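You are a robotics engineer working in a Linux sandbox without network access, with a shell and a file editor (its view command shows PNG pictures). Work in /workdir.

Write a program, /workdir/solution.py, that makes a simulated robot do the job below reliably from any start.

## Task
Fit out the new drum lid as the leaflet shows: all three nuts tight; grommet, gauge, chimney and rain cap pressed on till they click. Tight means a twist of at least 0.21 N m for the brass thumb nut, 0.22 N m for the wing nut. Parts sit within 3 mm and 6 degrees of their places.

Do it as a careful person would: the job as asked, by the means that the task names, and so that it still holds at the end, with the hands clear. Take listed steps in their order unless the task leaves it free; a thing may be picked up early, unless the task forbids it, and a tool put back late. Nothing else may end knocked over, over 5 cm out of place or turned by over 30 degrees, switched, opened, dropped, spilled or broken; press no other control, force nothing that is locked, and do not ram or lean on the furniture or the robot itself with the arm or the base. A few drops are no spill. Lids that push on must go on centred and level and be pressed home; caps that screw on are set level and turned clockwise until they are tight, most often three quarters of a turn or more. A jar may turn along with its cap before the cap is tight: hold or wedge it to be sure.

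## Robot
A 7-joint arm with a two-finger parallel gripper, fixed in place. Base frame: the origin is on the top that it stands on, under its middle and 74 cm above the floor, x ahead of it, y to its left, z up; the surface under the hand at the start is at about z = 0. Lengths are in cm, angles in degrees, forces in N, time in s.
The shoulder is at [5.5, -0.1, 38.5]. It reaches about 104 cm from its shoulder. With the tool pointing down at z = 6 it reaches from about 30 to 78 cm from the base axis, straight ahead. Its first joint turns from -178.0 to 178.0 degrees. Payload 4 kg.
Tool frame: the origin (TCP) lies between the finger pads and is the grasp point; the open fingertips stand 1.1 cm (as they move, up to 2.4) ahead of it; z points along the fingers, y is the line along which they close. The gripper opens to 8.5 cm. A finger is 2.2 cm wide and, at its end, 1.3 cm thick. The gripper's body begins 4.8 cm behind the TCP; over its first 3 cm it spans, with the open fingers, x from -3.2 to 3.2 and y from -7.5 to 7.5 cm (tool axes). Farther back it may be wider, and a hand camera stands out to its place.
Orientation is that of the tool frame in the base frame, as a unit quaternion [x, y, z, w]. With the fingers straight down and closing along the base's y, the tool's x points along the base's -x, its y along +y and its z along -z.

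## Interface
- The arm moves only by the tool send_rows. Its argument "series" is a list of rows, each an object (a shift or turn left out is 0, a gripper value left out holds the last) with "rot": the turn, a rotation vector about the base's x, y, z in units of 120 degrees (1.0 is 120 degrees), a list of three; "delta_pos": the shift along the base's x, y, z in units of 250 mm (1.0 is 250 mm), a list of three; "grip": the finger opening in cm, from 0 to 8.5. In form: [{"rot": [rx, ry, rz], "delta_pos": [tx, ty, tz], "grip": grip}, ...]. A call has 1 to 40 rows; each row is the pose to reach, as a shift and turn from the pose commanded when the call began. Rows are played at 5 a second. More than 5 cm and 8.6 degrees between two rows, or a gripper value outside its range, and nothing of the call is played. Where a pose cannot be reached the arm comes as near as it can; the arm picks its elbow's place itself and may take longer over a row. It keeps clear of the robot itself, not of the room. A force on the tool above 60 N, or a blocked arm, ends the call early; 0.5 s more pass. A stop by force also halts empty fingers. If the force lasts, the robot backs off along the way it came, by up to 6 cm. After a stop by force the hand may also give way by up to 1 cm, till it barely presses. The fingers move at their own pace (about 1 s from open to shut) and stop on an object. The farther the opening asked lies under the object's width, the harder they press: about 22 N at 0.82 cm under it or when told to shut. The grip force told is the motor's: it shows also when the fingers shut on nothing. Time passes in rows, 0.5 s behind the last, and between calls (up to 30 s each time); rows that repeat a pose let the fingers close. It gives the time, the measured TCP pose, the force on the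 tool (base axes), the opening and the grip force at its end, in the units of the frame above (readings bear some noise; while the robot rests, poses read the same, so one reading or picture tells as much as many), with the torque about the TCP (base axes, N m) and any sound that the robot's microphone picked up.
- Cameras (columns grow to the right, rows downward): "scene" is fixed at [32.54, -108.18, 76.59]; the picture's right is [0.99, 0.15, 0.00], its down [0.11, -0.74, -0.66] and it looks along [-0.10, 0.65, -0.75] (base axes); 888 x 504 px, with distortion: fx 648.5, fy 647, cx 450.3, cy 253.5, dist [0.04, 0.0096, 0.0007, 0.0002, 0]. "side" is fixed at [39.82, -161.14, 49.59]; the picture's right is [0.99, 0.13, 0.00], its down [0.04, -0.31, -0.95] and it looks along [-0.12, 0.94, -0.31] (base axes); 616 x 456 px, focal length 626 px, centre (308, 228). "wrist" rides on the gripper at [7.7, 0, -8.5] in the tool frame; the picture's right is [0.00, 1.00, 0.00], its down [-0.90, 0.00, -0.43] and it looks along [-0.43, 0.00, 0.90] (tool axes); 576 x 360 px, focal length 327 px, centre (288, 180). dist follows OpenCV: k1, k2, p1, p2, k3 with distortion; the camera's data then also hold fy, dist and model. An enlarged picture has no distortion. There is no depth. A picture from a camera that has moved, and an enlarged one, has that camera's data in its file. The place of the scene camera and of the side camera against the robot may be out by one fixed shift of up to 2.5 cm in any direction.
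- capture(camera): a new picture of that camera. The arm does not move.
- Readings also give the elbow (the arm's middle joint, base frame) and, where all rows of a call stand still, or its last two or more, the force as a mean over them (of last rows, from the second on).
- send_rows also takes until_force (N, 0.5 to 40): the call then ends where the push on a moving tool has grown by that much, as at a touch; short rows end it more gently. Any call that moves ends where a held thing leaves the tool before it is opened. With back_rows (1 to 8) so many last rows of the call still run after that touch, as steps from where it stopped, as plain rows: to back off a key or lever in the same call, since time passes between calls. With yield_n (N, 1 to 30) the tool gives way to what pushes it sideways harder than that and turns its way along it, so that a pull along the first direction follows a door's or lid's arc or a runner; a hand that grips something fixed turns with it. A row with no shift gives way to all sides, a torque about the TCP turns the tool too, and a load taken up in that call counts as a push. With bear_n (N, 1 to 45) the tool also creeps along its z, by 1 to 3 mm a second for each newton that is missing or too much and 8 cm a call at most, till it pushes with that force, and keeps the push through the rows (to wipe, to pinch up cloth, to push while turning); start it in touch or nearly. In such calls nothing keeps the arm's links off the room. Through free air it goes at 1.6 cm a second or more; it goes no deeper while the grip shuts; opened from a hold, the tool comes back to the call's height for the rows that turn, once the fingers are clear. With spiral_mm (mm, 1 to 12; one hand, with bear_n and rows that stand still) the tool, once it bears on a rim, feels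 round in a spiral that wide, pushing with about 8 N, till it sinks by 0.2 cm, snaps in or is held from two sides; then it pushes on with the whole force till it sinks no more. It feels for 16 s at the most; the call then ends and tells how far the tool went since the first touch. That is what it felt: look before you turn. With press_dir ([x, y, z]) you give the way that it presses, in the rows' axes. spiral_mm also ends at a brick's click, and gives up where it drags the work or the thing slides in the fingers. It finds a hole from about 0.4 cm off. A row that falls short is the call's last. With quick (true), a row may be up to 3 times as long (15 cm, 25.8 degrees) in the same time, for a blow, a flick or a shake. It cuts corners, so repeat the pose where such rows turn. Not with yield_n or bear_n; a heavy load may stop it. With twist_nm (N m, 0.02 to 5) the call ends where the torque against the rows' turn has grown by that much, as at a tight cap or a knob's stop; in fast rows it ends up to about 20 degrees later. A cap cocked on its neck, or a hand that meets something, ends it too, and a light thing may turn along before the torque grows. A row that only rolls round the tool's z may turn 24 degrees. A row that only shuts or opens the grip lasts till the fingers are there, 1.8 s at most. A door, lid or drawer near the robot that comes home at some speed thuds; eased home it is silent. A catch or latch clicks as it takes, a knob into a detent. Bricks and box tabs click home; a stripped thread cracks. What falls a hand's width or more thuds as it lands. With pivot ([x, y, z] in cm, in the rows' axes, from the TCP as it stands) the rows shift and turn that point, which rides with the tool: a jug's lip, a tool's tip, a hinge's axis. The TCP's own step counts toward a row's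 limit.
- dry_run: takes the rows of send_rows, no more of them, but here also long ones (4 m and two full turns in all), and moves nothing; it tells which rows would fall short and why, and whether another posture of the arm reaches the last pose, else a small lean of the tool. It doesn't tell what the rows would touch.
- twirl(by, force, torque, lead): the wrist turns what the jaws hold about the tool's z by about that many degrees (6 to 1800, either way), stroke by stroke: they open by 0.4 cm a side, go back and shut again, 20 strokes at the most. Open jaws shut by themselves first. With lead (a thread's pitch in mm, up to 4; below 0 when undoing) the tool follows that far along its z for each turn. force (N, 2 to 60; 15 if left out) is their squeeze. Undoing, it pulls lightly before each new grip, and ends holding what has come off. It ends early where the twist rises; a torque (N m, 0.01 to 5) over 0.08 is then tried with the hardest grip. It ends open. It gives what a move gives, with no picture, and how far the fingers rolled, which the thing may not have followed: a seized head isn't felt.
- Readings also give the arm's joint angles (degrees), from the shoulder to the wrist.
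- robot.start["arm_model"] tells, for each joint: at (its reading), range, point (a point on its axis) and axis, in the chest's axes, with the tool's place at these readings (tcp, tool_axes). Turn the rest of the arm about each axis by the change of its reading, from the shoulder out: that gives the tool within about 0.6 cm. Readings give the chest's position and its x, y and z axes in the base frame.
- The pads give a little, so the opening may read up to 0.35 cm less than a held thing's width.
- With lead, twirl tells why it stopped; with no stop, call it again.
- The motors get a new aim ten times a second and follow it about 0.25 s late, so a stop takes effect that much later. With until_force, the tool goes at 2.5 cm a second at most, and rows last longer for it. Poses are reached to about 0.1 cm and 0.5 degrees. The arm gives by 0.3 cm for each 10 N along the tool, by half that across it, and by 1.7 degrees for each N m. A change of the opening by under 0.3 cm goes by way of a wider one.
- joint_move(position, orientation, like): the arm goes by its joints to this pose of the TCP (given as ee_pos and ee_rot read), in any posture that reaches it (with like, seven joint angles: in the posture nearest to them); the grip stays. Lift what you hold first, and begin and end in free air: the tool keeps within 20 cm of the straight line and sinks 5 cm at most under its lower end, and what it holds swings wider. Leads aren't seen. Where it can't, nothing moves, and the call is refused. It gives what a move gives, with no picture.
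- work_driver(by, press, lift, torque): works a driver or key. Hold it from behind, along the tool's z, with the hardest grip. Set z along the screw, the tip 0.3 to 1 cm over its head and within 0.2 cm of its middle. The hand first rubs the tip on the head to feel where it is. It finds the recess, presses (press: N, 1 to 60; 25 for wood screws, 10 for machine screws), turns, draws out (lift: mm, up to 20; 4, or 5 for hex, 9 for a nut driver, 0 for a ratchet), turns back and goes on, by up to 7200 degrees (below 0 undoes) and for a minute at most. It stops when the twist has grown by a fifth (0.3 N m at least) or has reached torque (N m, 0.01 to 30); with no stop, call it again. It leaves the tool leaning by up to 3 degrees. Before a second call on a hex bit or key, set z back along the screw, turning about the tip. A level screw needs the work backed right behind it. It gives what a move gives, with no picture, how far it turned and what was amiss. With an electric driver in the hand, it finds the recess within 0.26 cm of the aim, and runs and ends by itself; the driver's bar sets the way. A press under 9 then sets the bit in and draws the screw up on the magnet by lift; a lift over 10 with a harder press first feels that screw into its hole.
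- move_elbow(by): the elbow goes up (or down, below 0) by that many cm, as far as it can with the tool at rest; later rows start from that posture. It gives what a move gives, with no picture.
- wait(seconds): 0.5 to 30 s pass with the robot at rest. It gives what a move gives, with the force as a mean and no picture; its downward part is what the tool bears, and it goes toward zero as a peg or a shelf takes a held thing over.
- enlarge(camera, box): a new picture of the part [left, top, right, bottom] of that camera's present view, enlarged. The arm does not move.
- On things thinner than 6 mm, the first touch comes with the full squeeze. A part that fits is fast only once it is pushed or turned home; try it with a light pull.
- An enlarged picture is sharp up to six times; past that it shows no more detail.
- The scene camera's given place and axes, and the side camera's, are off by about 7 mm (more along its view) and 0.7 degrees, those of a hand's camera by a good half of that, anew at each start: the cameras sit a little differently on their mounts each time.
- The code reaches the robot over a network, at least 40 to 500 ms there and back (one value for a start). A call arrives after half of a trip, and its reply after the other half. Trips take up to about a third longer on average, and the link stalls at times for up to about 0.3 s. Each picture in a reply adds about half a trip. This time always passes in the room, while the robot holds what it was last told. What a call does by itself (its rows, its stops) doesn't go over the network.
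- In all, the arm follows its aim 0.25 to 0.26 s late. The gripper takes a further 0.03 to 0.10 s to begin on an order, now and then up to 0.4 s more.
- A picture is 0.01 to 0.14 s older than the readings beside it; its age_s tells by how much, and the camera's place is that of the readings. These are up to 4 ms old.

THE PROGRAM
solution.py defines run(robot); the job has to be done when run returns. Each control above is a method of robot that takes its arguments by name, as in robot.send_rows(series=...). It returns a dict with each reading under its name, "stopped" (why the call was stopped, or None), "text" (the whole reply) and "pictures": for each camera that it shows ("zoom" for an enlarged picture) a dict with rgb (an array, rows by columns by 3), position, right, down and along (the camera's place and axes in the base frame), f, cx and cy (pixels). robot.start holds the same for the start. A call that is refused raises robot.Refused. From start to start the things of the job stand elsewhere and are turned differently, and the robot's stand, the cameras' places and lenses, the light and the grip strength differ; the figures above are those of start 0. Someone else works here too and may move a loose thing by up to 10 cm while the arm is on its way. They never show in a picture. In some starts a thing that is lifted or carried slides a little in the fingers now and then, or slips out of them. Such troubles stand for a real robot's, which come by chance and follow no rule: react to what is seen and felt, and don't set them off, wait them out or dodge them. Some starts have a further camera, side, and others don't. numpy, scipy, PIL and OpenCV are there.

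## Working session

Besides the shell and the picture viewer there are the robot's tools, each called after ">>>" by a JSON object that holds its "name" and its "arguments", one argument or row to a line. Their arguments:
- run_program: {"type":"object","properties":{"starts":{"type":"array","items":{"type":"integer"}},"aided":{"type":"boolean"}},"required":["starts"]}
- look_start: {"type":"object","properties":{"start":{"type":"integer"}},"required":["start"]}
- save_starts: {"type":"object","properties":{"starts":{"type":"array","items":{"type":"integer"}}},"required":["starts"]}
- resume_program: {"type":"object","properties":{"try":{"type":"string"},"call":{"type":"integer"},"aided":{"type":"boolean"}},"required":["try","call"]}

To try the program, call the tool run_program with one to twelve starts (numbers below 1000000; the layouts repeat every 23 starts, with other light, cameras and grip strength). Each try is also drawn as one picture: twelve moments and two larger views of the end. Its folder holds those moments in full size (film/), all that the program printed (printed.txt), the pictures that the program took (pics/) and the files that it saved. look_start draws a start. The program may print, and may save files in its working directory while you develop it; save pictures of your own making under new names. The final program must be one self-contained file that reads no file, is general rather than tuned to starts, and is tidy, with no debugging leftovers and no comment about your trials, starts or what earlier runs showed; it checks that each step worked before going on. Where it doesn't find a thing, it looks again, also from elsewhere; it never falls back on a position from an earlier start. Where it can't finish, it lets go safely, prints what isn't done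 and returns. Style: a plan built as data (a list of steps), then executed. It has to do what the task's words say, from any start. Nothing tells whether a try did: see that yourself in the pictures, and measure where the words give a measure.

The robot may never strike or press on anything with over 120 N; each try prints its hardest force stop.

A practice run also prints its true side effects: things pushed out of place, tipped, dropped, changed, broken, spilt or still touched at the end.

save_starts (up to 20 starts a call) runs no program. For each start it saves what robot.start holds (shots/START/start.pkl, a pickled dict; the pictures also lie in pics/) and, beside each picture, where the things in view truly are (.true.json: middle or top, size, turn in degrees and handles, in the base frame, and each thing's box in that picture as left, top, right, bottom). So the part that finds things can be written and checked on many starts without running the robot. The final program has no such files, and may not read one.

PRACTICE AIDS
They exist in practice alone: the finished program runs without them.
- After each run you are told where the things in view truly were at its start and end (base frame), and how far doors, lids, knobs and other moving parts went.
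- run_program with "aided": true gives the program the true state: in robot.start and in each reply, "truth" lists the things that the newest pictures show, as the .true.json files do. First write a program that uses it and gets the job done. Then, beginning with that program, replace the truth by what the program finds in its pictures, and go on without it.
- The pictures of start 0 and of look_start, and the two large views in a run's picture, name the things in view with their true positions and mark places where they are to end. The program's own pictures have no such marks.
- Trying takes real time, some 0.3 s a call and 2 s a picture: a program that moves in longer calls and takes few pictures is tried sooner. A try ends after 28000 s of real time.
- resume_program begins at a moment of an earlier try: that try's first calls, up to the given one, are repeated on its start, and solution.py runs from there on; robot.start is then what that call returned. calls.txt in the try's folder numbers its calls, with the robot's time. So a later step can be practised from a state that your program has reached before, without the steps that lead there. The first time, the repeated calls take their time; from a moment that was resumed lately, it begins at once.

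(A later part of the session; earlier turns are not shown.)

>>> {"name": "run_program", "arguments": {
  "starts": [11500,12352,13207,14059,14911,15763,16615,17468,18320,19172,20025],
  "aided": false
}}

```text
start 11500: the program ran to its end; ended at 1284 s after 649 calls; force stops 0; side effects: none; picture: runs/034_start11500/film.png
truly, at the start (base frame, cm): new drum lid middle [13.8, -31.8, 5.0], turned -46.0 degrees; steel spacer middle [28.3, -53.7, 2.2], turned -45.0 degrees; steel spacer middle [31.8, -57.3, 2.2], turned -45.0 degrees; wooden handle bar middle [28.6, -63.3, 2.8], turned -45.0 degrees; damper disc middle [36.1, -49.5, 2.9], turned -45.0 degrees; copper washer middle [42.4, -55.9, 2.2], turned -45.0 degrees; brass thumb nut middle [36.4, -61.9, 1.8], turned -45.0 degrees; brass thumb nut middle [41.0, -66.5, 1.8], turned -45.0 degrees; wing nut middle [37.5, -72.1, 2.1], turned -45.0 degrees; chimney pipe middle [41.4, -42.8, 4.5], turned -45.0 degrees; red rain cap middle [47.4, -48.8, 3.0], turned -45.0 degrees; blue grommet middle [48.1, -60.8, 2.4], turned -45.0 degrees; pit gauge middle [53.7, -55.2, 4.5], turned -45.0 degrees
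truly, at the end (base frame, cm): new drum lid middle [13.8, -31.6, 5.0], turned -46.0 degrees; steel spacer middle [9.8, -27.5, 5.7], turned -54.0 degrees; steel spacer middle [17.9, -35.9, 5.7], turned -46.0 degrees; wooden handle bar middle [13.8, -31.7, 7.7], turned -46.0 degrees; damper disc middle [7.8, -37.5, 5.2], turned -46.0 degrees; copper washer middle [7.8, -37.5, 5.0], turned -46.0 degrees; brass thumb nut middle [9.8, -27.5, 9.2], turned -55.0 degrees; brass thumb nut middle [17.8, -35.8, 9.2], turned -49.0 degrees; wing nut middle [7.8, -37.4, 6.3], turned -27.0 degrees; chimney pipe middle [15.2, -22.2, 8.0], turned -45.0 degrees; red rain cap middle [15.2, -22.2, 12.4], turned -49.0 degrees; blue grommet middle [23.4, -30.7, 4.7], turned -91.0 degrees; pit gauge middle [23.4, -30.7, 4.6], turned -44.0 degrees; leaflet middle [44.4, -21.4, 13.3], turned -41.0 degrees
truly, parts that move: brown takeout box right front ear turns from 90 (shut) to 0 (open) degrees: -0 at the start, -0 to -0 on the way, -0 at the end; brown takeout box front wall turns from 90 (shut) to 0 (open) degrees: 0 at the start, 0 to 0 on the way, 0 at the end; brown takeout box right inner wall turns from 90 (shut) to 0 (open) degrees: 0 at the start, 0 to 0 on the way, 0 at the end; brown takeout box right outer wall turns from 90 (shut) to 0 (open) degrees: 0 at the start, 0 to 0 on the way, 0 at the end
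first spacer: in place
second spacer: in place
handle bar: in place
first thumb nut: tight at 0.30 N m
second thumb nut: tight at 0.31 N m
damper disc: in place
washer: in place
wing nut: tight at 0.34 N m
grommet: latched
gauge: latched
chimney: latched
rain cap: latched

start 12352: the program ran to its end; ended at 1208 s after 711 calls; force stops 0; side effects: none; picture: runs/034_start12352/film.png
truly, at the start (base frame, cm): new drum lid middle [13.9, -33.3, 5.0], turned -46.0 degrees; steel spacer middle [28.3, -53.7, 2.2], turned -45.0 degrees; steel spacer middle [31.8, -57.3, 2.2], turned -45.0 degrees; wooden handle bar middle [28.6, -63.3, 2.8], turned -45.0 degrees; damper disc middle [36.1, -49.5, 2.9], turned -45.0 degrees; copper washer middle [42.4, -55.9, 2.2], turned -45.0 degrees; brass thumb nut middle [36.4, -61.9, 1.8], turned -45.0 degrees; brass thumb nut middle [41.0, -66.5, 1.8], turned -45.0 degrees; wing nut middle [37.5, -72.1, 2.1], turned -45.0 degrees; chimney pipe middle [41.4, -42.8, 4.5], turned -45.0 degrees; red rain cap middle [47.4, -48.8, 3.0], turned -45.0 degrees; blue grommet middle [48.1, -60.8, 2.4], turned -45.0 degrees; pit gauge middle [53.7, -55.2, 4.5], turned -45.0 degrees; leaflet middle [45.7, -24.7, 13.3], turned -46.0 degrees
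truly, at the end (base frame, cm): new drum lid middle [13.9, -33.3, 5.0], turned -46.0 degrees; steel spacer middle [9.9, -29.1, 5.7], turned -53.0 degrees; steel spacer middle [17.8, -37.5, 5.7], turned -47.0 degrees; wooden handle bar middle [13.9, -33.2, 7.7], turned -46.0 degrees; damper disc middle [7.9, -39.1, 5.2], turned -47.0 degrees; copper washer middle [7.8, -39.0, 5.0], turned -47.0 degrees; brass thumb nut middle [9.9, -29.1, 9.2], turned -76.0 degrees; brass thumb nut middle [17.9, -37.5, 9.2], turned -38.0 degrees; wing nut middle [7.9, -39.0, 6.3], turned -42.0 degrees; chimney pipe middle [15.4, -23.8, 8.0], turned -46.0 degrees; red rain cap middle [15.4, -23.8, 12.4], turned -45.0 degrees; blue grommet middle [23.5, -32.4, 4.7], turned -17.0 degrees; pit gauge middle [23.5, -32.4, 4.6], turned -46.0 degrees; leaflet middle [45.7, -24.7, 13.3], turned -46.0 degrees
first spacer: in place
second spacer: in place
handle bar: in place
first thumb nut: tight at 0.30 N m
second thumb nut: tight at 0.49 N m
damper disc: in place
washer: in place
wing nut: tight at 0.31 N m
grommet: latched
gauge: latched
chimney: latched
rain cap: latched

start 13207: the program ran to its end; ended at 1236 s after 720 calls; force stops 0; side effects: none; picture: runs/034_start13207/film.png
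truly, at the start (base frame, cm): new drum lid middle [14.9, -32.6, 5.0], turned -49.0 degrees; steel spacer middle [28.3, -53.7, 2.2], turned -45.0 degrees; steel spacer middle [31.8, -57.3, 2.2], turned -45.0 degrees; wooden handle bar middle [28.6, -63.3, 2.8], turned -45.0 degrees; damper disc middle [36.1, -49.5, 2.9], turned -45.0 degrees; copper washer middle [42.4, -55.9, 2.2], turned -45.0 degrees; brass thumb nut middle [36.4, -61.9, 1.8], turned -45.0 degrees; brass thumb nut middle [41.0, -66.5, 1.8], turned -45.0 degrees; wing nut middle [37.5, -72.1, 2.1], turned -45.0 degrees; chimney pipe middle [41.4, -42.8, 4.5], turned -45.0 degrees; red rain cap middle [47.4, -48.8, 3.0], turned -45.0 degrees; blue grommet middle [48.1, -60.8, 2.4], turned -45.0 degrees; pit gauge middle [53.7, -55.2, 4.5], turned -45.0 degrees
truly, at the end (base frame, cm): new drum lid middle [14.7, -32.6, 5.0], turned -49.0 degrees; steel spacer middle [10.8, -28.2, 5.7], turned -57.0 degrees; steel spacer middle [18.5, -37.0, 5.7], turned -85.0 degrees; wooden handle bar middle [14.7, -32.7, 7.7], turned -49.0 degrees; damper disc middle [8.3, -38.1, 5.2], turned -49.0 degrees; copper washer middle [8.3, -38.1, 5.0], turned -49.0 degrees; brass thumb nut middle [10.9, -28.2, 9.2], turned -69.0 degrees; brass thumb nut middle [18.5, -37.0, 9.2], turned -49.0 degrees; wing nut middle [8.4, -38.0, 6.3], turned -35.0 degrees; chimney pipe middle [16.6, -23.3, 8.0], turned -49.0 degrees; red rain cap middle [16.6, -23.3, 12.4], turned -56.0 degrees; blue grommet middle [24.3, -32.2, 4.7], turned -79.0 degrees; pit gauge middle [24.3, -32.2, 4.6], turned -50.0 degrees; leaflet middle [44.1, -19.8, 13.3], turned -48.0 degrees
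first spacer: in place
second spacer: the part slipped out of the fingers; trying again
second spacer: in place
handle bar: in place
first thumb nut: tight at 0.38 N m
second thumb nut: tight at 0.42 N m
damper disc: in place
washer: in place
wing nut: tight at 0.38 N m
grommet: latched
gauge: latched
chimney: latched
rain cap: latched

start 14059: the program ran to its end; ended at 1214 s after 724 calls; force stops 0; side effects: none; picture: runs/034_start14059/film.png
truly, at the start (base frame, cm): new drum lid middle [14.5, -33.4, 5.0], turned -46.0 degrees; steel spacer middle [28.3, -53.7, 2.2], turned -45.0 degrees; steel spacer middle [31.8, -57.3, 2.2], turned -45.0 degrees; wooden handle bar middle [28.6, -63.3, 2.8], turned -45.0 degrees; damper disc middle [36.1, -49.5, 2.9], turned -45.0 degrees; copper washer middle [42.4, -55.9, 2.2], turned -45.0 degrees; brass thumb nut middle [36.4, -61.9, 1.8], turned -45.0 degrees; brass thumb nut middle [41.0, -66.5, 1.8], turned -45.0 degrees; wing nut middle [37.5, -72.1, 2.1], turned -45.0 degrees; chimney pipe middle [41.4, -42.8, 4.5], turned -45.0 degrees; red rain cap middle [47.4, -48.8, 3.0], turned -45.0 degrees; blue grommet middle [48.1, -60.8, 2.4], turned -45.0 degrees; pit gauge middle [53.7, -55.2, 4.5], turned -45.0 degrees; leaflet middle [44.0, -21.0, 13.3], turned -46.0 degrees; hardware board middle [39.2, -56.9, 2.8], turned -45.0 degrees
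truly, at the end (base frame, cm): new drum lid middle [14.3, -33.4, 5.0], turned -46.0 degrees; steel spacer middle [10.2, -29.2, 5.7], turned -46.0 degrees; steel spacer middle [18.4, -37.6, 5.7], turned -46.0 degrees; wooden handle bar middle [14.3, -33.4, 7.7], turned -46.0 degrees; damper disc middle [8.4, -39.2, 5.2], turned -46.0 degrees; copper washer middle [8.4, -39.2, 5.0], turned -45.0 degrees; brass thumb nut middle [10.3, -29.2, 9.2], turned -69.0 degrees; brass thumb nut middle [18.3, -37.6, 9.2], turned -54.0 degrees; wing nut middle [8.3, -39.2, 6.3], turned -44.0 degrees; chimney pipe middle [15.8, -24.0, 8.0], turned -46.0 degrees; red rain cap middle [15.8, -24.0, 12.4], turned -47.0 degrees; blue grommet middle [24.0, -32.5, 4.7], turned -16.0 degrees; pit gauge middle [24.0, -32.5, 4.6], turned -46.0 degrees; leaflet middle [44.0, -21.0, 13.3], turned -46.0 degrees
first spacer: in place
second spacer: in place
handle bar: in place
first thumb nut: tight at 0.32 N m
second thumb nut: tight at 0.36 N m
damper disc: in place
washer: in place
wing nut: tight at 0.32 N m
grommet: latched
gauge: latched
chimney: latched
rain cap: latched

start 14911: the program ran to its end; ended at 1375 s after 708 calls; force stops 0; side effects: none; picture: runs/034_start14911/film.png
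truly, at the start (base frame, cm): new drum lid middle [15.5, -33.7, 5.0], turned -51.0 degrees; steel spacer middle [28.3, -53.7, 2.2], turned -45.0 degrees; steel spacer middle [31.8, -57.3, 2.2], turned -45.0 degrees; wooden handle bar middle [28.6, -63.3, 2.8], turned -45.0 degrees; damper disc middle [36.1, -49.5, 2.9], turned -45.0 degrees; copper washer middle [42.4, -55.9, 2.2], turned -45.0 degrees; brass thumb nut middle [36.4, -61.9, 1.8], turned -45.0 degrees; brass thumb nut middle [41.0, -66.5, 1.8], turned -45.0 degrees; wing nut middle [37.5, -72.1, 2.1], turned -45.0 degrees; chimney pipe middle [41.4, -42.8, 4.5], turned -45.0 degrees; red rain cap middle [47.4, -48.8, 3.0], turned -45.0 degrees; blue grommet middle [48.1, -60.8, 2.4], turned -45.0 degrees; pit gauge middle [53.7, -55.2, 4.5], turned -45.0 degrees; hardware board middle [39.2, -56.9, 2.8], turned -45.0 degrees; leaflet middle [44.7, -20.1, 13.3], turned -45.0 degrees
truly, at the end (base frame, cm): new drum lid middle [15.3, -33.6, 5.0], turned -51.0 degrees; steel spacer middle [11.6, -29.2, 5.7], turned -29.0 degrees; steel spacer middle [19.0, -38.1, 5.7], turned -51.0 degrees; wooden handle bar middle [15.4, -33.7, 7.7], turned -51.0 degrees; damper disc middle [8.8, -38.9, 5.2], turned -51.0 degrees; copper washer middle [8.9, -38.9, 5.0], turned -51.0 degrees; brass thumb nut middle [11.6, -29.2, 9.2], turned -69.0 degrees; brass thumb nut middle [19.0, -38.1, 9.2], turned -59.0 degrees; wing nut middle [8.9, -38.9, 6.3], turned -46.0 degrees; chimney pipe middle [17.5, -24.4, 8.0], turned -50.0 degrees; red rain cap middle [17.5, -24.4, 12.4], turned -52.0 degrees; blue grommet middle [25.0, -33.5, 4.7], turned -80.0 degrees; pit gauge middle [25.0, -33.5, 4.6], turned -51.0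 degrees; leaflet middle [44.7, -20.1, 13.3], turned -45.0 degrees
first spacer: the part is no longer where it was; trying again
first spacer: in place
second spacer: in place
handle bar: in place
first thumb nut: tight at 0.37 N m
second thumb nut: tight at 0.30 N m
damper disc: in place
washer: in place
wing nut: tight at 0.31 N m
grommet: latched
gauge: latched
chimney: latched
rain cap: latched

start 15763: the program ran to its end; ended at 1301 s after 734 calls; force stops 0; side effects: none; picture: runs/034_start15763/film.png
truly, at the start (base frame, cm): new drum lid middle [15.1, -33.2, 5.0], turned -44.0 degrees; steel spacer middle [28.3, -53.7, 2.2], turned -45.0 degrees; steel spacer middle [31.8, -57.3, 2.2], turned -45.0 degrees; wooden handle bar middle [28.6, -63.3, 2.8], turned -45.0 degrees; damper disc middle [36.1, -49.5, 2.9], turned -45.0 degrees; copper washer middle [42.4, -55.9, 2.2], turned -45.0 degrees; brass thumb nut middle [36.4, -61.9, 1.8], turned -45.0 degrees; brass thumb nut middle [41.0, -66.5, 1.8], turned -45.0 degrees; wing nut middle [37.5, -72.1, 2.1], turned -45.0 degrees; chimney pipe middle [41.4, -42.8, 4.5], turned -45.0 degrees; red rain cap middle [47.4, -48.8, 3.0], turned -45.0 degrees; blue grommet middle [48.1, -60.8, 2.4], turned -45.0 degrees; pit gauge middle [53.7, -55.2, 4.5], turned -45.0 degrees
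truly, at the end (base frame, cm): new drum lid middle [15.1, -33.2, 5.0], turned -44.0 degrees; steel spacer middle [10.8, -29.1, 5.7], turned -44.0 degrees; steel spacer middle [19.2, -37.2, 5.7], turned -44.0 degrees; wooden handle bar middle [15.2, -33.2, 7.7], turned -44.0 degrees; damper disc middle [9.2, -39.2, 5.2], turned -44.0 degrees; copper washer middle [9.3, -39.1, 5.0], turned -50.0 degrees; brass thumb nut middle [10.9, -29.1, 9.2], turned -63.0 degrees; brass thumb nut middle [19.2, -37.2, 9.2], turned -31.0 degrees; wing nut middle [9.3, -39.1, 6.3], turned -43.0 degrees; chimney pipe middle [16.2, -23.7, 8.0], turned -44.0 degrees; red rain cap middle [16.2, -23.7, 12.4], turned -45.0 degrees; blue grommet middle [24.7, -31.9, 4.7], turned -72.0 degrees; pit gauge middle [24.7, -31.9, 4.6], turned -45.0 degrees; leaflet middle [47.6, -23.0, 13.3], turned -43.0 degrees
first spacer: in place
second spacer: in place
handle bar: in place
first thumb nut: tight at 0.39 N m
second thumb nut: tight at 0.32 N m
damper disc: in place
washer: in place
wing nut: tight at 0.35 N m
grommet: latched
gauge: latched
chimney: latched
rain cap: latched

start 16615: the program ran to its end; ended at 1271 s after 758 calls; force stops 0; side effects: none; picture: runs/034_start16615/film.png
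truly, at the start (base frame, cm): new drum lid middle [13.4, -31.6, 5.0], turned -44.0 degrees; steel spacer middle [28.3, -53.7, 2.2], turned -45.0 degrees; steel spacer middle [31.8, -57.3, 2.2], turned -45.0 degrees; wooden handle bar middle [28.6, -63.3, 2.8], turned -45.0 degrees; damper disc middle [36.1, -49.5, 2.9], turned -45.0 degrees; copper washer middle [42.4, -55.9, 2.2], turned -45.0 degrees; brass thumb nut middle [36.4, -61.9, 1.8], turned -45.0 degrees; brass thumb nut middle [41.0, -66.5, 1.8], turned -45.0 degrees; wing nut middle [37.5, -72.1, 2.1], turned -45.0 degrees; chimney pipe middle [41.4, -42.8, 4.5], turned -45.0 degrees; red rain cap middle [47.4, -48.8, 3.0], turned -45.0 degrees; blue grommet middle [48.1, -60.8, 2.4], turned -45.0 degrees; pit gauge middle [53.7, -55.2, 4.5], turned -45.0 degrees; leaflet middle [43.9, -20.3, 13.3], turned -49.0 degrees
truly, at the end (base frame, cm): new drum lid middle [13.5, -31.5, 5.0], turned -44.0 degrees; steel spacer middle [9.4, -27.4, 5.7], turned -49.0 degrees; steel spacer middle [17.7, -35.5, 5.7], turned -44.0 degrees; wooden handle bar middle [13.6, -31.5, 7.7], turned -44.0 degrees; damper disc middle [7.7, -37.5, 5.2], turned -44.0 degrees; copper washer middle [7.8, -37.5, 5.0], turned -44.0 degrees; brass thumb nut middle [9.4, -27.5, 9.2], turned -63.0 degrees; brass thumb nut middle [17.7, -35.6, 9.2], turned -43.0 degrees; wing nut middle [7.7, -37.5, 6.3], turned -42.0 degrees; chimney pipe middle [14.7, -22.0, 8.0], turned -44.0 degrees; red rain cap middle [14.7, -22.0, 12.4], turned -46.0 degrees; blue grommet middle [23.1, -30.3, 4.7], turned -19.0 degrees; pit gauge middle [23.1, -30.3, 4.6], turned -42.0 degrees; leaflet middle [43.9, -20.3, 13.3], turned -49.0 degrees
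first spacer: the part is no longer where it was; trying again
first spacer: in place
second spacer: in place
handle bar: in place
first thumb nut: tight at 0.35 N m
second thumb nut: tight at 0.39 N m
damper disc: the part slipped out of the fingers; trying again
damper disc: in place
washer: in place
wing nut: tight at 0.32 N m
grommet: latched
gauge: latched
chimney: latched
rain cap: latched

start 17468: the program ran to its end; ended at 1242 s after 712 calls; force stops 0; side effects: none; picture: runs/034_start17468/film.png
truly, at the start (base frame, cm): new drum lid middle [14.7, -32.4, 5.0], turned -47.0 degrees; steel spacer middle [28.3, -53.7, 2.2], turned -45.0 degrees; steel spacer middle [31.8, -57.3, 2.2], turned -45.0 degrees; wooden handle bar middle [28.6, -63.3, 2.8], turned -45.0 degrees; damper disc middle [36.1, -49.5, 2.9], turned -45.0 degrees; copper washer middle [42.4, -55.9, 2.2], turned -45.0 degrees; brass thumb nut middle [36.4, -61.9, 1.8], turned -45.0 degrees; brass thumb nut middle [41.0, -66.5, 1.8], turned -45.0 degrees; wing nut middle [37.5, -72.1, 2.1], turned -45.0 degrees; chimney pipe middle [41.4, -42.8, 4.5], turned -45.0 degrees; red rain cap middle [47.4, -48.8, 3.0], turned -45.0 degrees; blue grommet middle [48.1, -60.8, 2.4], turned -45.0 degrees; pit gauge middle [53.7, -55.2, 4.5], turned -45.0 degrees; leaflet middle [45.5, -22.1, 13.3], turned -48.0 degrees; hardware board middle [39.2, -56.9, 2.8], turned -45.0 degrees
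truly, at the end (base frame, cm): new drum lid middle [14.6, -32.4, 5.0], turned -47.0 degrees; steel spacer middle [10.7, -28.2, 5.7], turned -41.0 degrees; steel spacer middle [18.5, -36.7, 5.7], turned -47.0 degrees; wooden handle bar middle [14.6, -32.5, 7.7], turned -46.0 degrees; damper disc middle [8.5, -38.1, 5.2], turned -47.0 degrees; copper washer middle [8.5, -38.2, 5.0], turned -47.0 degrees; brass thumb nut middle [10.6, -28.2, 9.2], turned -67.0 degrees; brass thumb nut middle [18.5, -36.7, 9.2], turned -67.0 degrees; wing nut middle [8.5, -38.1, 6.3], turned -49.0 degrees; chimney pipe middle [16.2, -23.0, 8.0], turned -47.0 degrees; red rain cap middle [16.2, -23.0, 12.4], turned -47.0 degrees; blue grommet middle [24.2, -31.6, 4.7], turned -17.0 degrees; pit gauge middle [24.2, -31.6, 4.6], turned -47.0 degrees; leaflet middle [45.5, -22.1, 13.3], turned -48.0 degrees
first spacer: the part is no longer where it was; trying again
first spacer: in place
second spacer: in place
handle bar: in place
first thumb nut: tight at 0.43 N m
second thumb nut: tight at 0.48 N m
damper disc: in place
washer: in place
wing nut: tight at 0.30 N m
grommet: latched
gauge: latched
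chimney: latched
rain cap: latched

start 18320: the program ran to its end; ended at 1345 s after 740 calls; force stops 0; side effects: none; picture: runs/034_start18320/film.png
truly, at the start (base frame, cm): new drum lid middle [14.9, -34.4, 5.0], turned -42.0 degrees; steel spacer middle [28.5, -54.4, 2.2], turned -44.0 degrees; steel spacer middle [32.1, -57.9, 2.2], turned -44.0 degrees; wooden handle bar middle [29.0, -64.0, 2.8], turned -44.0 degrees; damper disc middle [36.3, -50.1, 2.9], turned -44.0 degrees; copper washer middle [42.7, -56.4, 2.2], turned -44.0 degrees; brass thumb nut middle [36.8, -62.4, 1.8], turned -44.0 degrees; brass thumb nut middle [41.4, -67.0, 1.8], turned -44.0 degrees; wing nut middle [37.9, -72.7, 2.1], turned -44.0 degrees; chimney pipe middle [41.5, -43.3, 4.5], turned -44.0 degrees; red rain cap middle [47.6, -49.2, 3.0], turned -44.0 degrees; blue grommet middle [48.4, -61.2, 2.4], turned -44.0 degrees; pit gauge middle [54.0, -55.5, 4.5], turned -44.0 degrees; hardware board middle [39.5, -57.5, 2.8], turned -44.0 degrees
truly, at the end (base frame, cm): new drum lid middle [14.8, -34.4, 5.0], turned -42.0 degrees; steel spacer middle [10.6, -30.5, 5.7], turned -33.0 degrees; steel spacer middle [19.1, -38.3, 5.7], turned -42.0 degrees; wooden handle bar middle [14.8, -34.5, 7.7], turned -43.0 degrees; damper disc middle [9.2, -40.6, 5.2], turned -43.0 degrees; copper washer middle [9.2, -40.6, 5.0], turned -41.0 degrees; brass thumb nut middle [10.5, -30.5, 9.2], turned -60.0 degrees; brass thumb nut middle [19.1, -38.3, 9.2], turned -43.0 degrees; wing nut middle [9.2, -40.5, 6.3], turned -36.0 degrees; chimney pipe middle [15.7, -24.9, 8.0], turned -42.0 degrees; red rain cap middle [15.7, -24.9, 12.4], turned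 -44.0 degrees; blue grommet middle [24.4, -32.8, 4.7], turned -71.0 degrees; pit gauge middle [24.4, -32.8, 4.6], turned -42.0 degrees; leaflet middle [49.0, -25.0, 13.3], turned -44.0 degrees
truly, parts that move: brown takeout box front wall turns from 90 (shut) to 0 (open) degrees: 0 at the start, 0 to 0 on the way, 0 at the end; brown takeout box left front ear turns from 90 (shut) to 0 (open) degrees: -0 at the start, -0 to -0 on the way, -0 at the end; brown takeout box left inner wall turns from 90 (shut) to 0 (open) degrees: 0 at the start, 0 to 0 on the way, 0 at the end; brown takeout box left wall top turns from 90 (shut) to 0 (open) degrees: 0 at the start, 0 to 0 on the way, 0 at the end
first spacer: in place
second spacer: in place
handle bar: in place
first thumb nut: tight at 0.36 N m
second thumb nut: tight at 0.33 N m
damper disc: the fingers missed the part; trying again
damper disc: in place
washer: in place
wing nut: tight at 0.32 N m
grommet: latched
gauge: latched
chimney: latched
rain cap: latched

start 19172: the program ran to its end; ended at 1387 s after 827 calls; force stops 0; side effects: none; picture: runs/034_start19172/film.png
truly, at the start (base frame, cm): new drum lid middle [14.8, -32.8, 5.0], turned -46.0 degrees; steel spacer middle [28.3, -53.7, 2.2], turned -45.0 degrees; steel spacer middle [31.8, -57.3, 2.2], turned -45.0 degrees; wooden handle bar middle [28.6, -63.3, 2.8], turned -45.0 degrees; damper disc middle [36.1, -49.5, 2.9], turned -45.0 degrees; copper washer middle [42.4, -55.9, 2.2], turned -45.0 degrees; brass thumb nut middle [36.4, -61.9, 1.8], turned -45.0 degrees; brass thumb nut middle [41.0, -66.5, 1.8], turned -45.0 degrees; wing nut middle [37.5, -72.1, 2.1], turned -45.0 degrees; chimney pipe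 middle [41.4, -42.8, 4.5], turned -45.0 degrees; red rain cap middle [47.4, -48.8, 3.0], turned -45.0 degrees; blue grommet middle [48.1, -60.8, 2.4], turned -45.0 degrees; pit gauge middle [53.7, -55.2, 4.5], turned -45.0 degrees; leaflet middle [41.3, -17.0, 13.3], turned -45.0 degrees
truly, at the end (base frame, cm): new drum lid middle [14.7, -32.7, 5.0], turned -47.0 degrees; steel spacer middle [10.7, -28.6, 5.7], turned -32.0 degrees; steel spacer middle [18.7, -36.9, 5.7], turned -47.0 degrees; wooden handle bar middle [14.7, -32.8, 7.7], turned -46.0 degrees; damper disc middle [8.6, -38.5, 5.2], turned -47.0 degrees; copper washer middle [8.6, -38.5, 5.0], turned -70.0 degrees; brass thumb nut middle [10.7, -28.5, 9.2], turned -89.0 degrees; brass thumb nut middle [18.7, -37.0, 9.2], turned -37.0 degrees; wing nut middle [8.7, -38.4, 6.3], turned -42.0 degrees; chimney pipe middle [16.3, -23.3, 8.0], turned -47.0 degrees; red rain cap middle [16.3, -23.3, 12.4], turned -47.0 degrees; blue grommet middle [24.4, -31.9, 4.7], turned -2.0 degrees; pit gauge middle [24.4, -31.9, 4.6], turned -46.0 degrees; leaflet middle [41.3, -17.0, 13.3], turned -45.0 degrees
truly, parts that move: brown takeout box left front ear turns from 90 (shut) to 0 (open) degrees: -0 at the start, -0 to -0 on the way, -0 at the end; brown takeout box left inner wall turns from 90 (shut) to 0 (open) degrees: 0 at the start, 0 to 0 on the way, 0 at the end; brown takeout box left wall top turns from 90 (shut) to 0 (open) degrees: 0 at the start, 0 to 0 on the way, 0 at the end
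first spacer: the part is no longer where it was; trying again
first spacer: in place
second spacer: in place
handle bar: in place
first thumb nut: tight at 0.38 N m
second thumb nut: tight at 0.39 N m
damper disc: the part slipped out of the fingers; trying again
damper disc: the part slipped out of the fingers; trying again
damper disc: the fingers missed the part; trying again
damper disc: the fingers missed the part; trying again
damper disc: in place
washer: in place
wing nut: tight at 0.33 N m
grommet: latched
gauge: latched
chimney: latched
rain cap: latched

start 20025: the program ran to its end; ended at 1331 s after 673 calls; force stops 0; side effects: none; picture: runs/034_start20025/film.png
truly, at the start (base frame, cm): new drum lid middle [14.5, -31.9, 5.0], turned -41.0 degrees; steel spacer middle [28.3, -53.7, 2.2], turned -45.0 degrees; steel spacer middle [31.8, -57.3, 2.2], turned -45.0 degrees; wooden handle bar middle [28.6, -63.3, 2.8], turned -45.0 degrees; damper disc middle [36.1, -49.5, 2.9], turned -45.0 degrees; copper washer middle [42.4, -55.9, 2.2], turned -45.0 degrees; brass thumb nut middle [36.4, -61.9, 1.8], turned -45.0 degrees; brass thumb nut middle [41.0, -66.5, 1.8], turned -45.0 degrees; wing nut middle [37.5, -72.1, 2.1], turned -45.0 degrees; chimney pipe middle [41.4, -42.8, 4.5], turned -45.0 degrees; red rain cap middle [47.4, -48.8, 3.0], turned -45.0 degrees; blue grommet middle [48.1, -60.8, 2.4], turned -45.0 degrees; pit gauge middle [53.7, -55.2, 4.5], turned -45.0 degrees
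truly, at the end (base frame, cm): new drum lid middle [14.5, -31.9, 5.0], turned -41.0 degrees; steel spacer middle [10.1, -28.1, 5.7], turned -41.0 degrees; steel spacer middle [18.8, -35.7, 5.7], turned -41.0 degrees; wooden handle bar middle [14.4, -31.9, 7.7], turned -42.0 degrees; damper disc middle [8.9, -38.2, 5.2], turned -42.0 degrees; copper washer middle [8.9, -38.2, 5.0], turned -42.0 degrees; brass thumb nut middle [10.1, -28.0, 9.2], turned -58.0 degrees; brass thumb nut middle [18.8, -35.7, 9.2], turned -31.0 degrees; wing nut middle [9.0, -38.1, 6.3], turned -40.0 degrees; chimney pipe middle [15.1, -22.3, 8.0], turned -41.0 degrees; red rain cap middle [15.1, -22.3, 12.4], turned -41.0 degrees; blue grommet middle [24.0, -30.2, 4.7], turned -85.0 degrees; pit gauge middle [24.0, -30.2, 4.6], turned -42.0 degrees; leaflet middle [47.0, -22.4, 13.3], turned -44.0 degrees
first spacer: in place
second spacer: in place
handle bar: in place
first thumb nut: tight at 0.37 N m
second thumb nut: tight at 0.38 N m
damper disc: in place
washer: in place
wing nut: tight at 0.32 N m
grommet: latched
gauge: latched
chimney: latched
rain cap: latched
```

```bash
cd /workdir && cmp solution.py dev/bak/final_032.py && echo "same as tested build"; wc -l solution.py; python3 -m py_compile solution.py && echo compiles; grep -nE "open\(|pickle|truth|imwrite|\.save\(|np\.load|DEBUG" solution.py | head; grep -nE "^(import|from) " solution.py; tail -70 solution.py
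```

```text
same as tested build
1731 solution.py
compiles
5:import math
6:from contextlib import suppress
7:from dataclasses import dataclass, replace
8:from functools import cached_property, lru_cache
9:from itertools import chain, product
11:import cv2
12:import numpy as np
13:from scipy import ndimage
14:from scipy.spatial.transform import Rotation
        self.arm.travel(tool.raised(relief.headroom(tool, self.arm.opening, self.arm.load)), relief)
        if not self.arm.feel(tool.raised(0.5), 0.4, 4.0):
            self.arm.feel(tool.raised(-1.0), 0.1, 2.5)
        self.let_go()

    def back_off(self):
        """After trouble, put a part that is still held back where it came from, or else straight down."""
        arm = self.arm
        with suppress(Trouble):
            if arm.holding:
                self.set_down(self.picks[-1])
        with suppress(Trouble):
            if arm.holding:
                arm.feel(Pose(at_height(arm.aim.place, 0), arm.aim.axes), 0.3, 3.0)
        with suppress(Trouble):
            if self.held:
                self.let_go()

    def tighten(self, nut, step):
        """Turn a nut down its stud in half turns. Gives the torque at which it got tight, or 0."""
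        arm, width, opening = self.arm, GRIPS[nut.shape][0].width, 2 * nut.shape.high[0] + 1.1
        place = at_height(nut.pose.place, self.goal(step).place[2] + TURNING_HEIGHT[nut.shape] + fingertip(width))
        end = arm.azimuth(place) - 100
        sweep = 20 + (nut.pose.yaw - end - 20) % 180 if nut.shape.period else 180
        arm.travel(Pose(place + UP * 3.5, tool_axes(end + sweep)), self.bench.relief(), opening)
        if arm.feel(Pose(place, arm.aim.axes), 0.3, 4.0):
            raise Trouble("the fingers met something on the way down")
        for _ in range(18):
            arm.grip(0.0)
            if abs(arm.opening - width) > 0.6:
                arm.grip(opening)
                raise Trouble("the fingers missed the nut")
            arm.move(arm.aim.raised(-0.1))
            torque = self.draw_up() if arm.twist(sweep, 20.0, 0.12) else 0.0
            arm.grip(opening)
            if torque:
                nut.pose = Pose(at_height(place, self.goal(step).place[2]), spin(bearing(arm.pose.axes[:, 0])))
                return torque
            past = wrap(bearing(arm.aim.axes[:, 0]) - end - 90) + 90
            sweep = 20 + (past - 20) % 180
            if sweep > past + 90:
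                arm.twist(-180.0, 22.0)
            arm.settle(Pose(place, tool_axes(end + sweep)))
        return 0.0

    def draw_up(self):
        """Turn on little by little till the twist reads tight. Gives that reading, or 0."""
        for _ in range(24):
            self.arm.twist(2.0, 2.0)
            if self.arm.torque >= TIGHT:
                return self.arm.torque
        return 0.0


def run(robot):
    fitter, done, setbacks = Fitter(robot), 0, 0
    try:
        fitter.bench.survey([step.shape for step in PLAN])
        while done < len(PLAN):
            if fitter.carry_out(PLAN[done]):
                done += 1
            else:
                done, setbacks = done - 1, setbacks + 1
                print(f"{PLAN[done].name}: does not sit right; fitting it again")
            if setbacks > 3:
                raise Impasse("a part will not sit right")
    except (Trouble, Impasse) as reason:
        print(f"Stopped: {reason}. Not done: {', '.join(step.name for step in PLAN[done:])}.")
    with suppress(Trouble):
        fitter.arm.move(fitter.arm.aim.raised(6.0))
```

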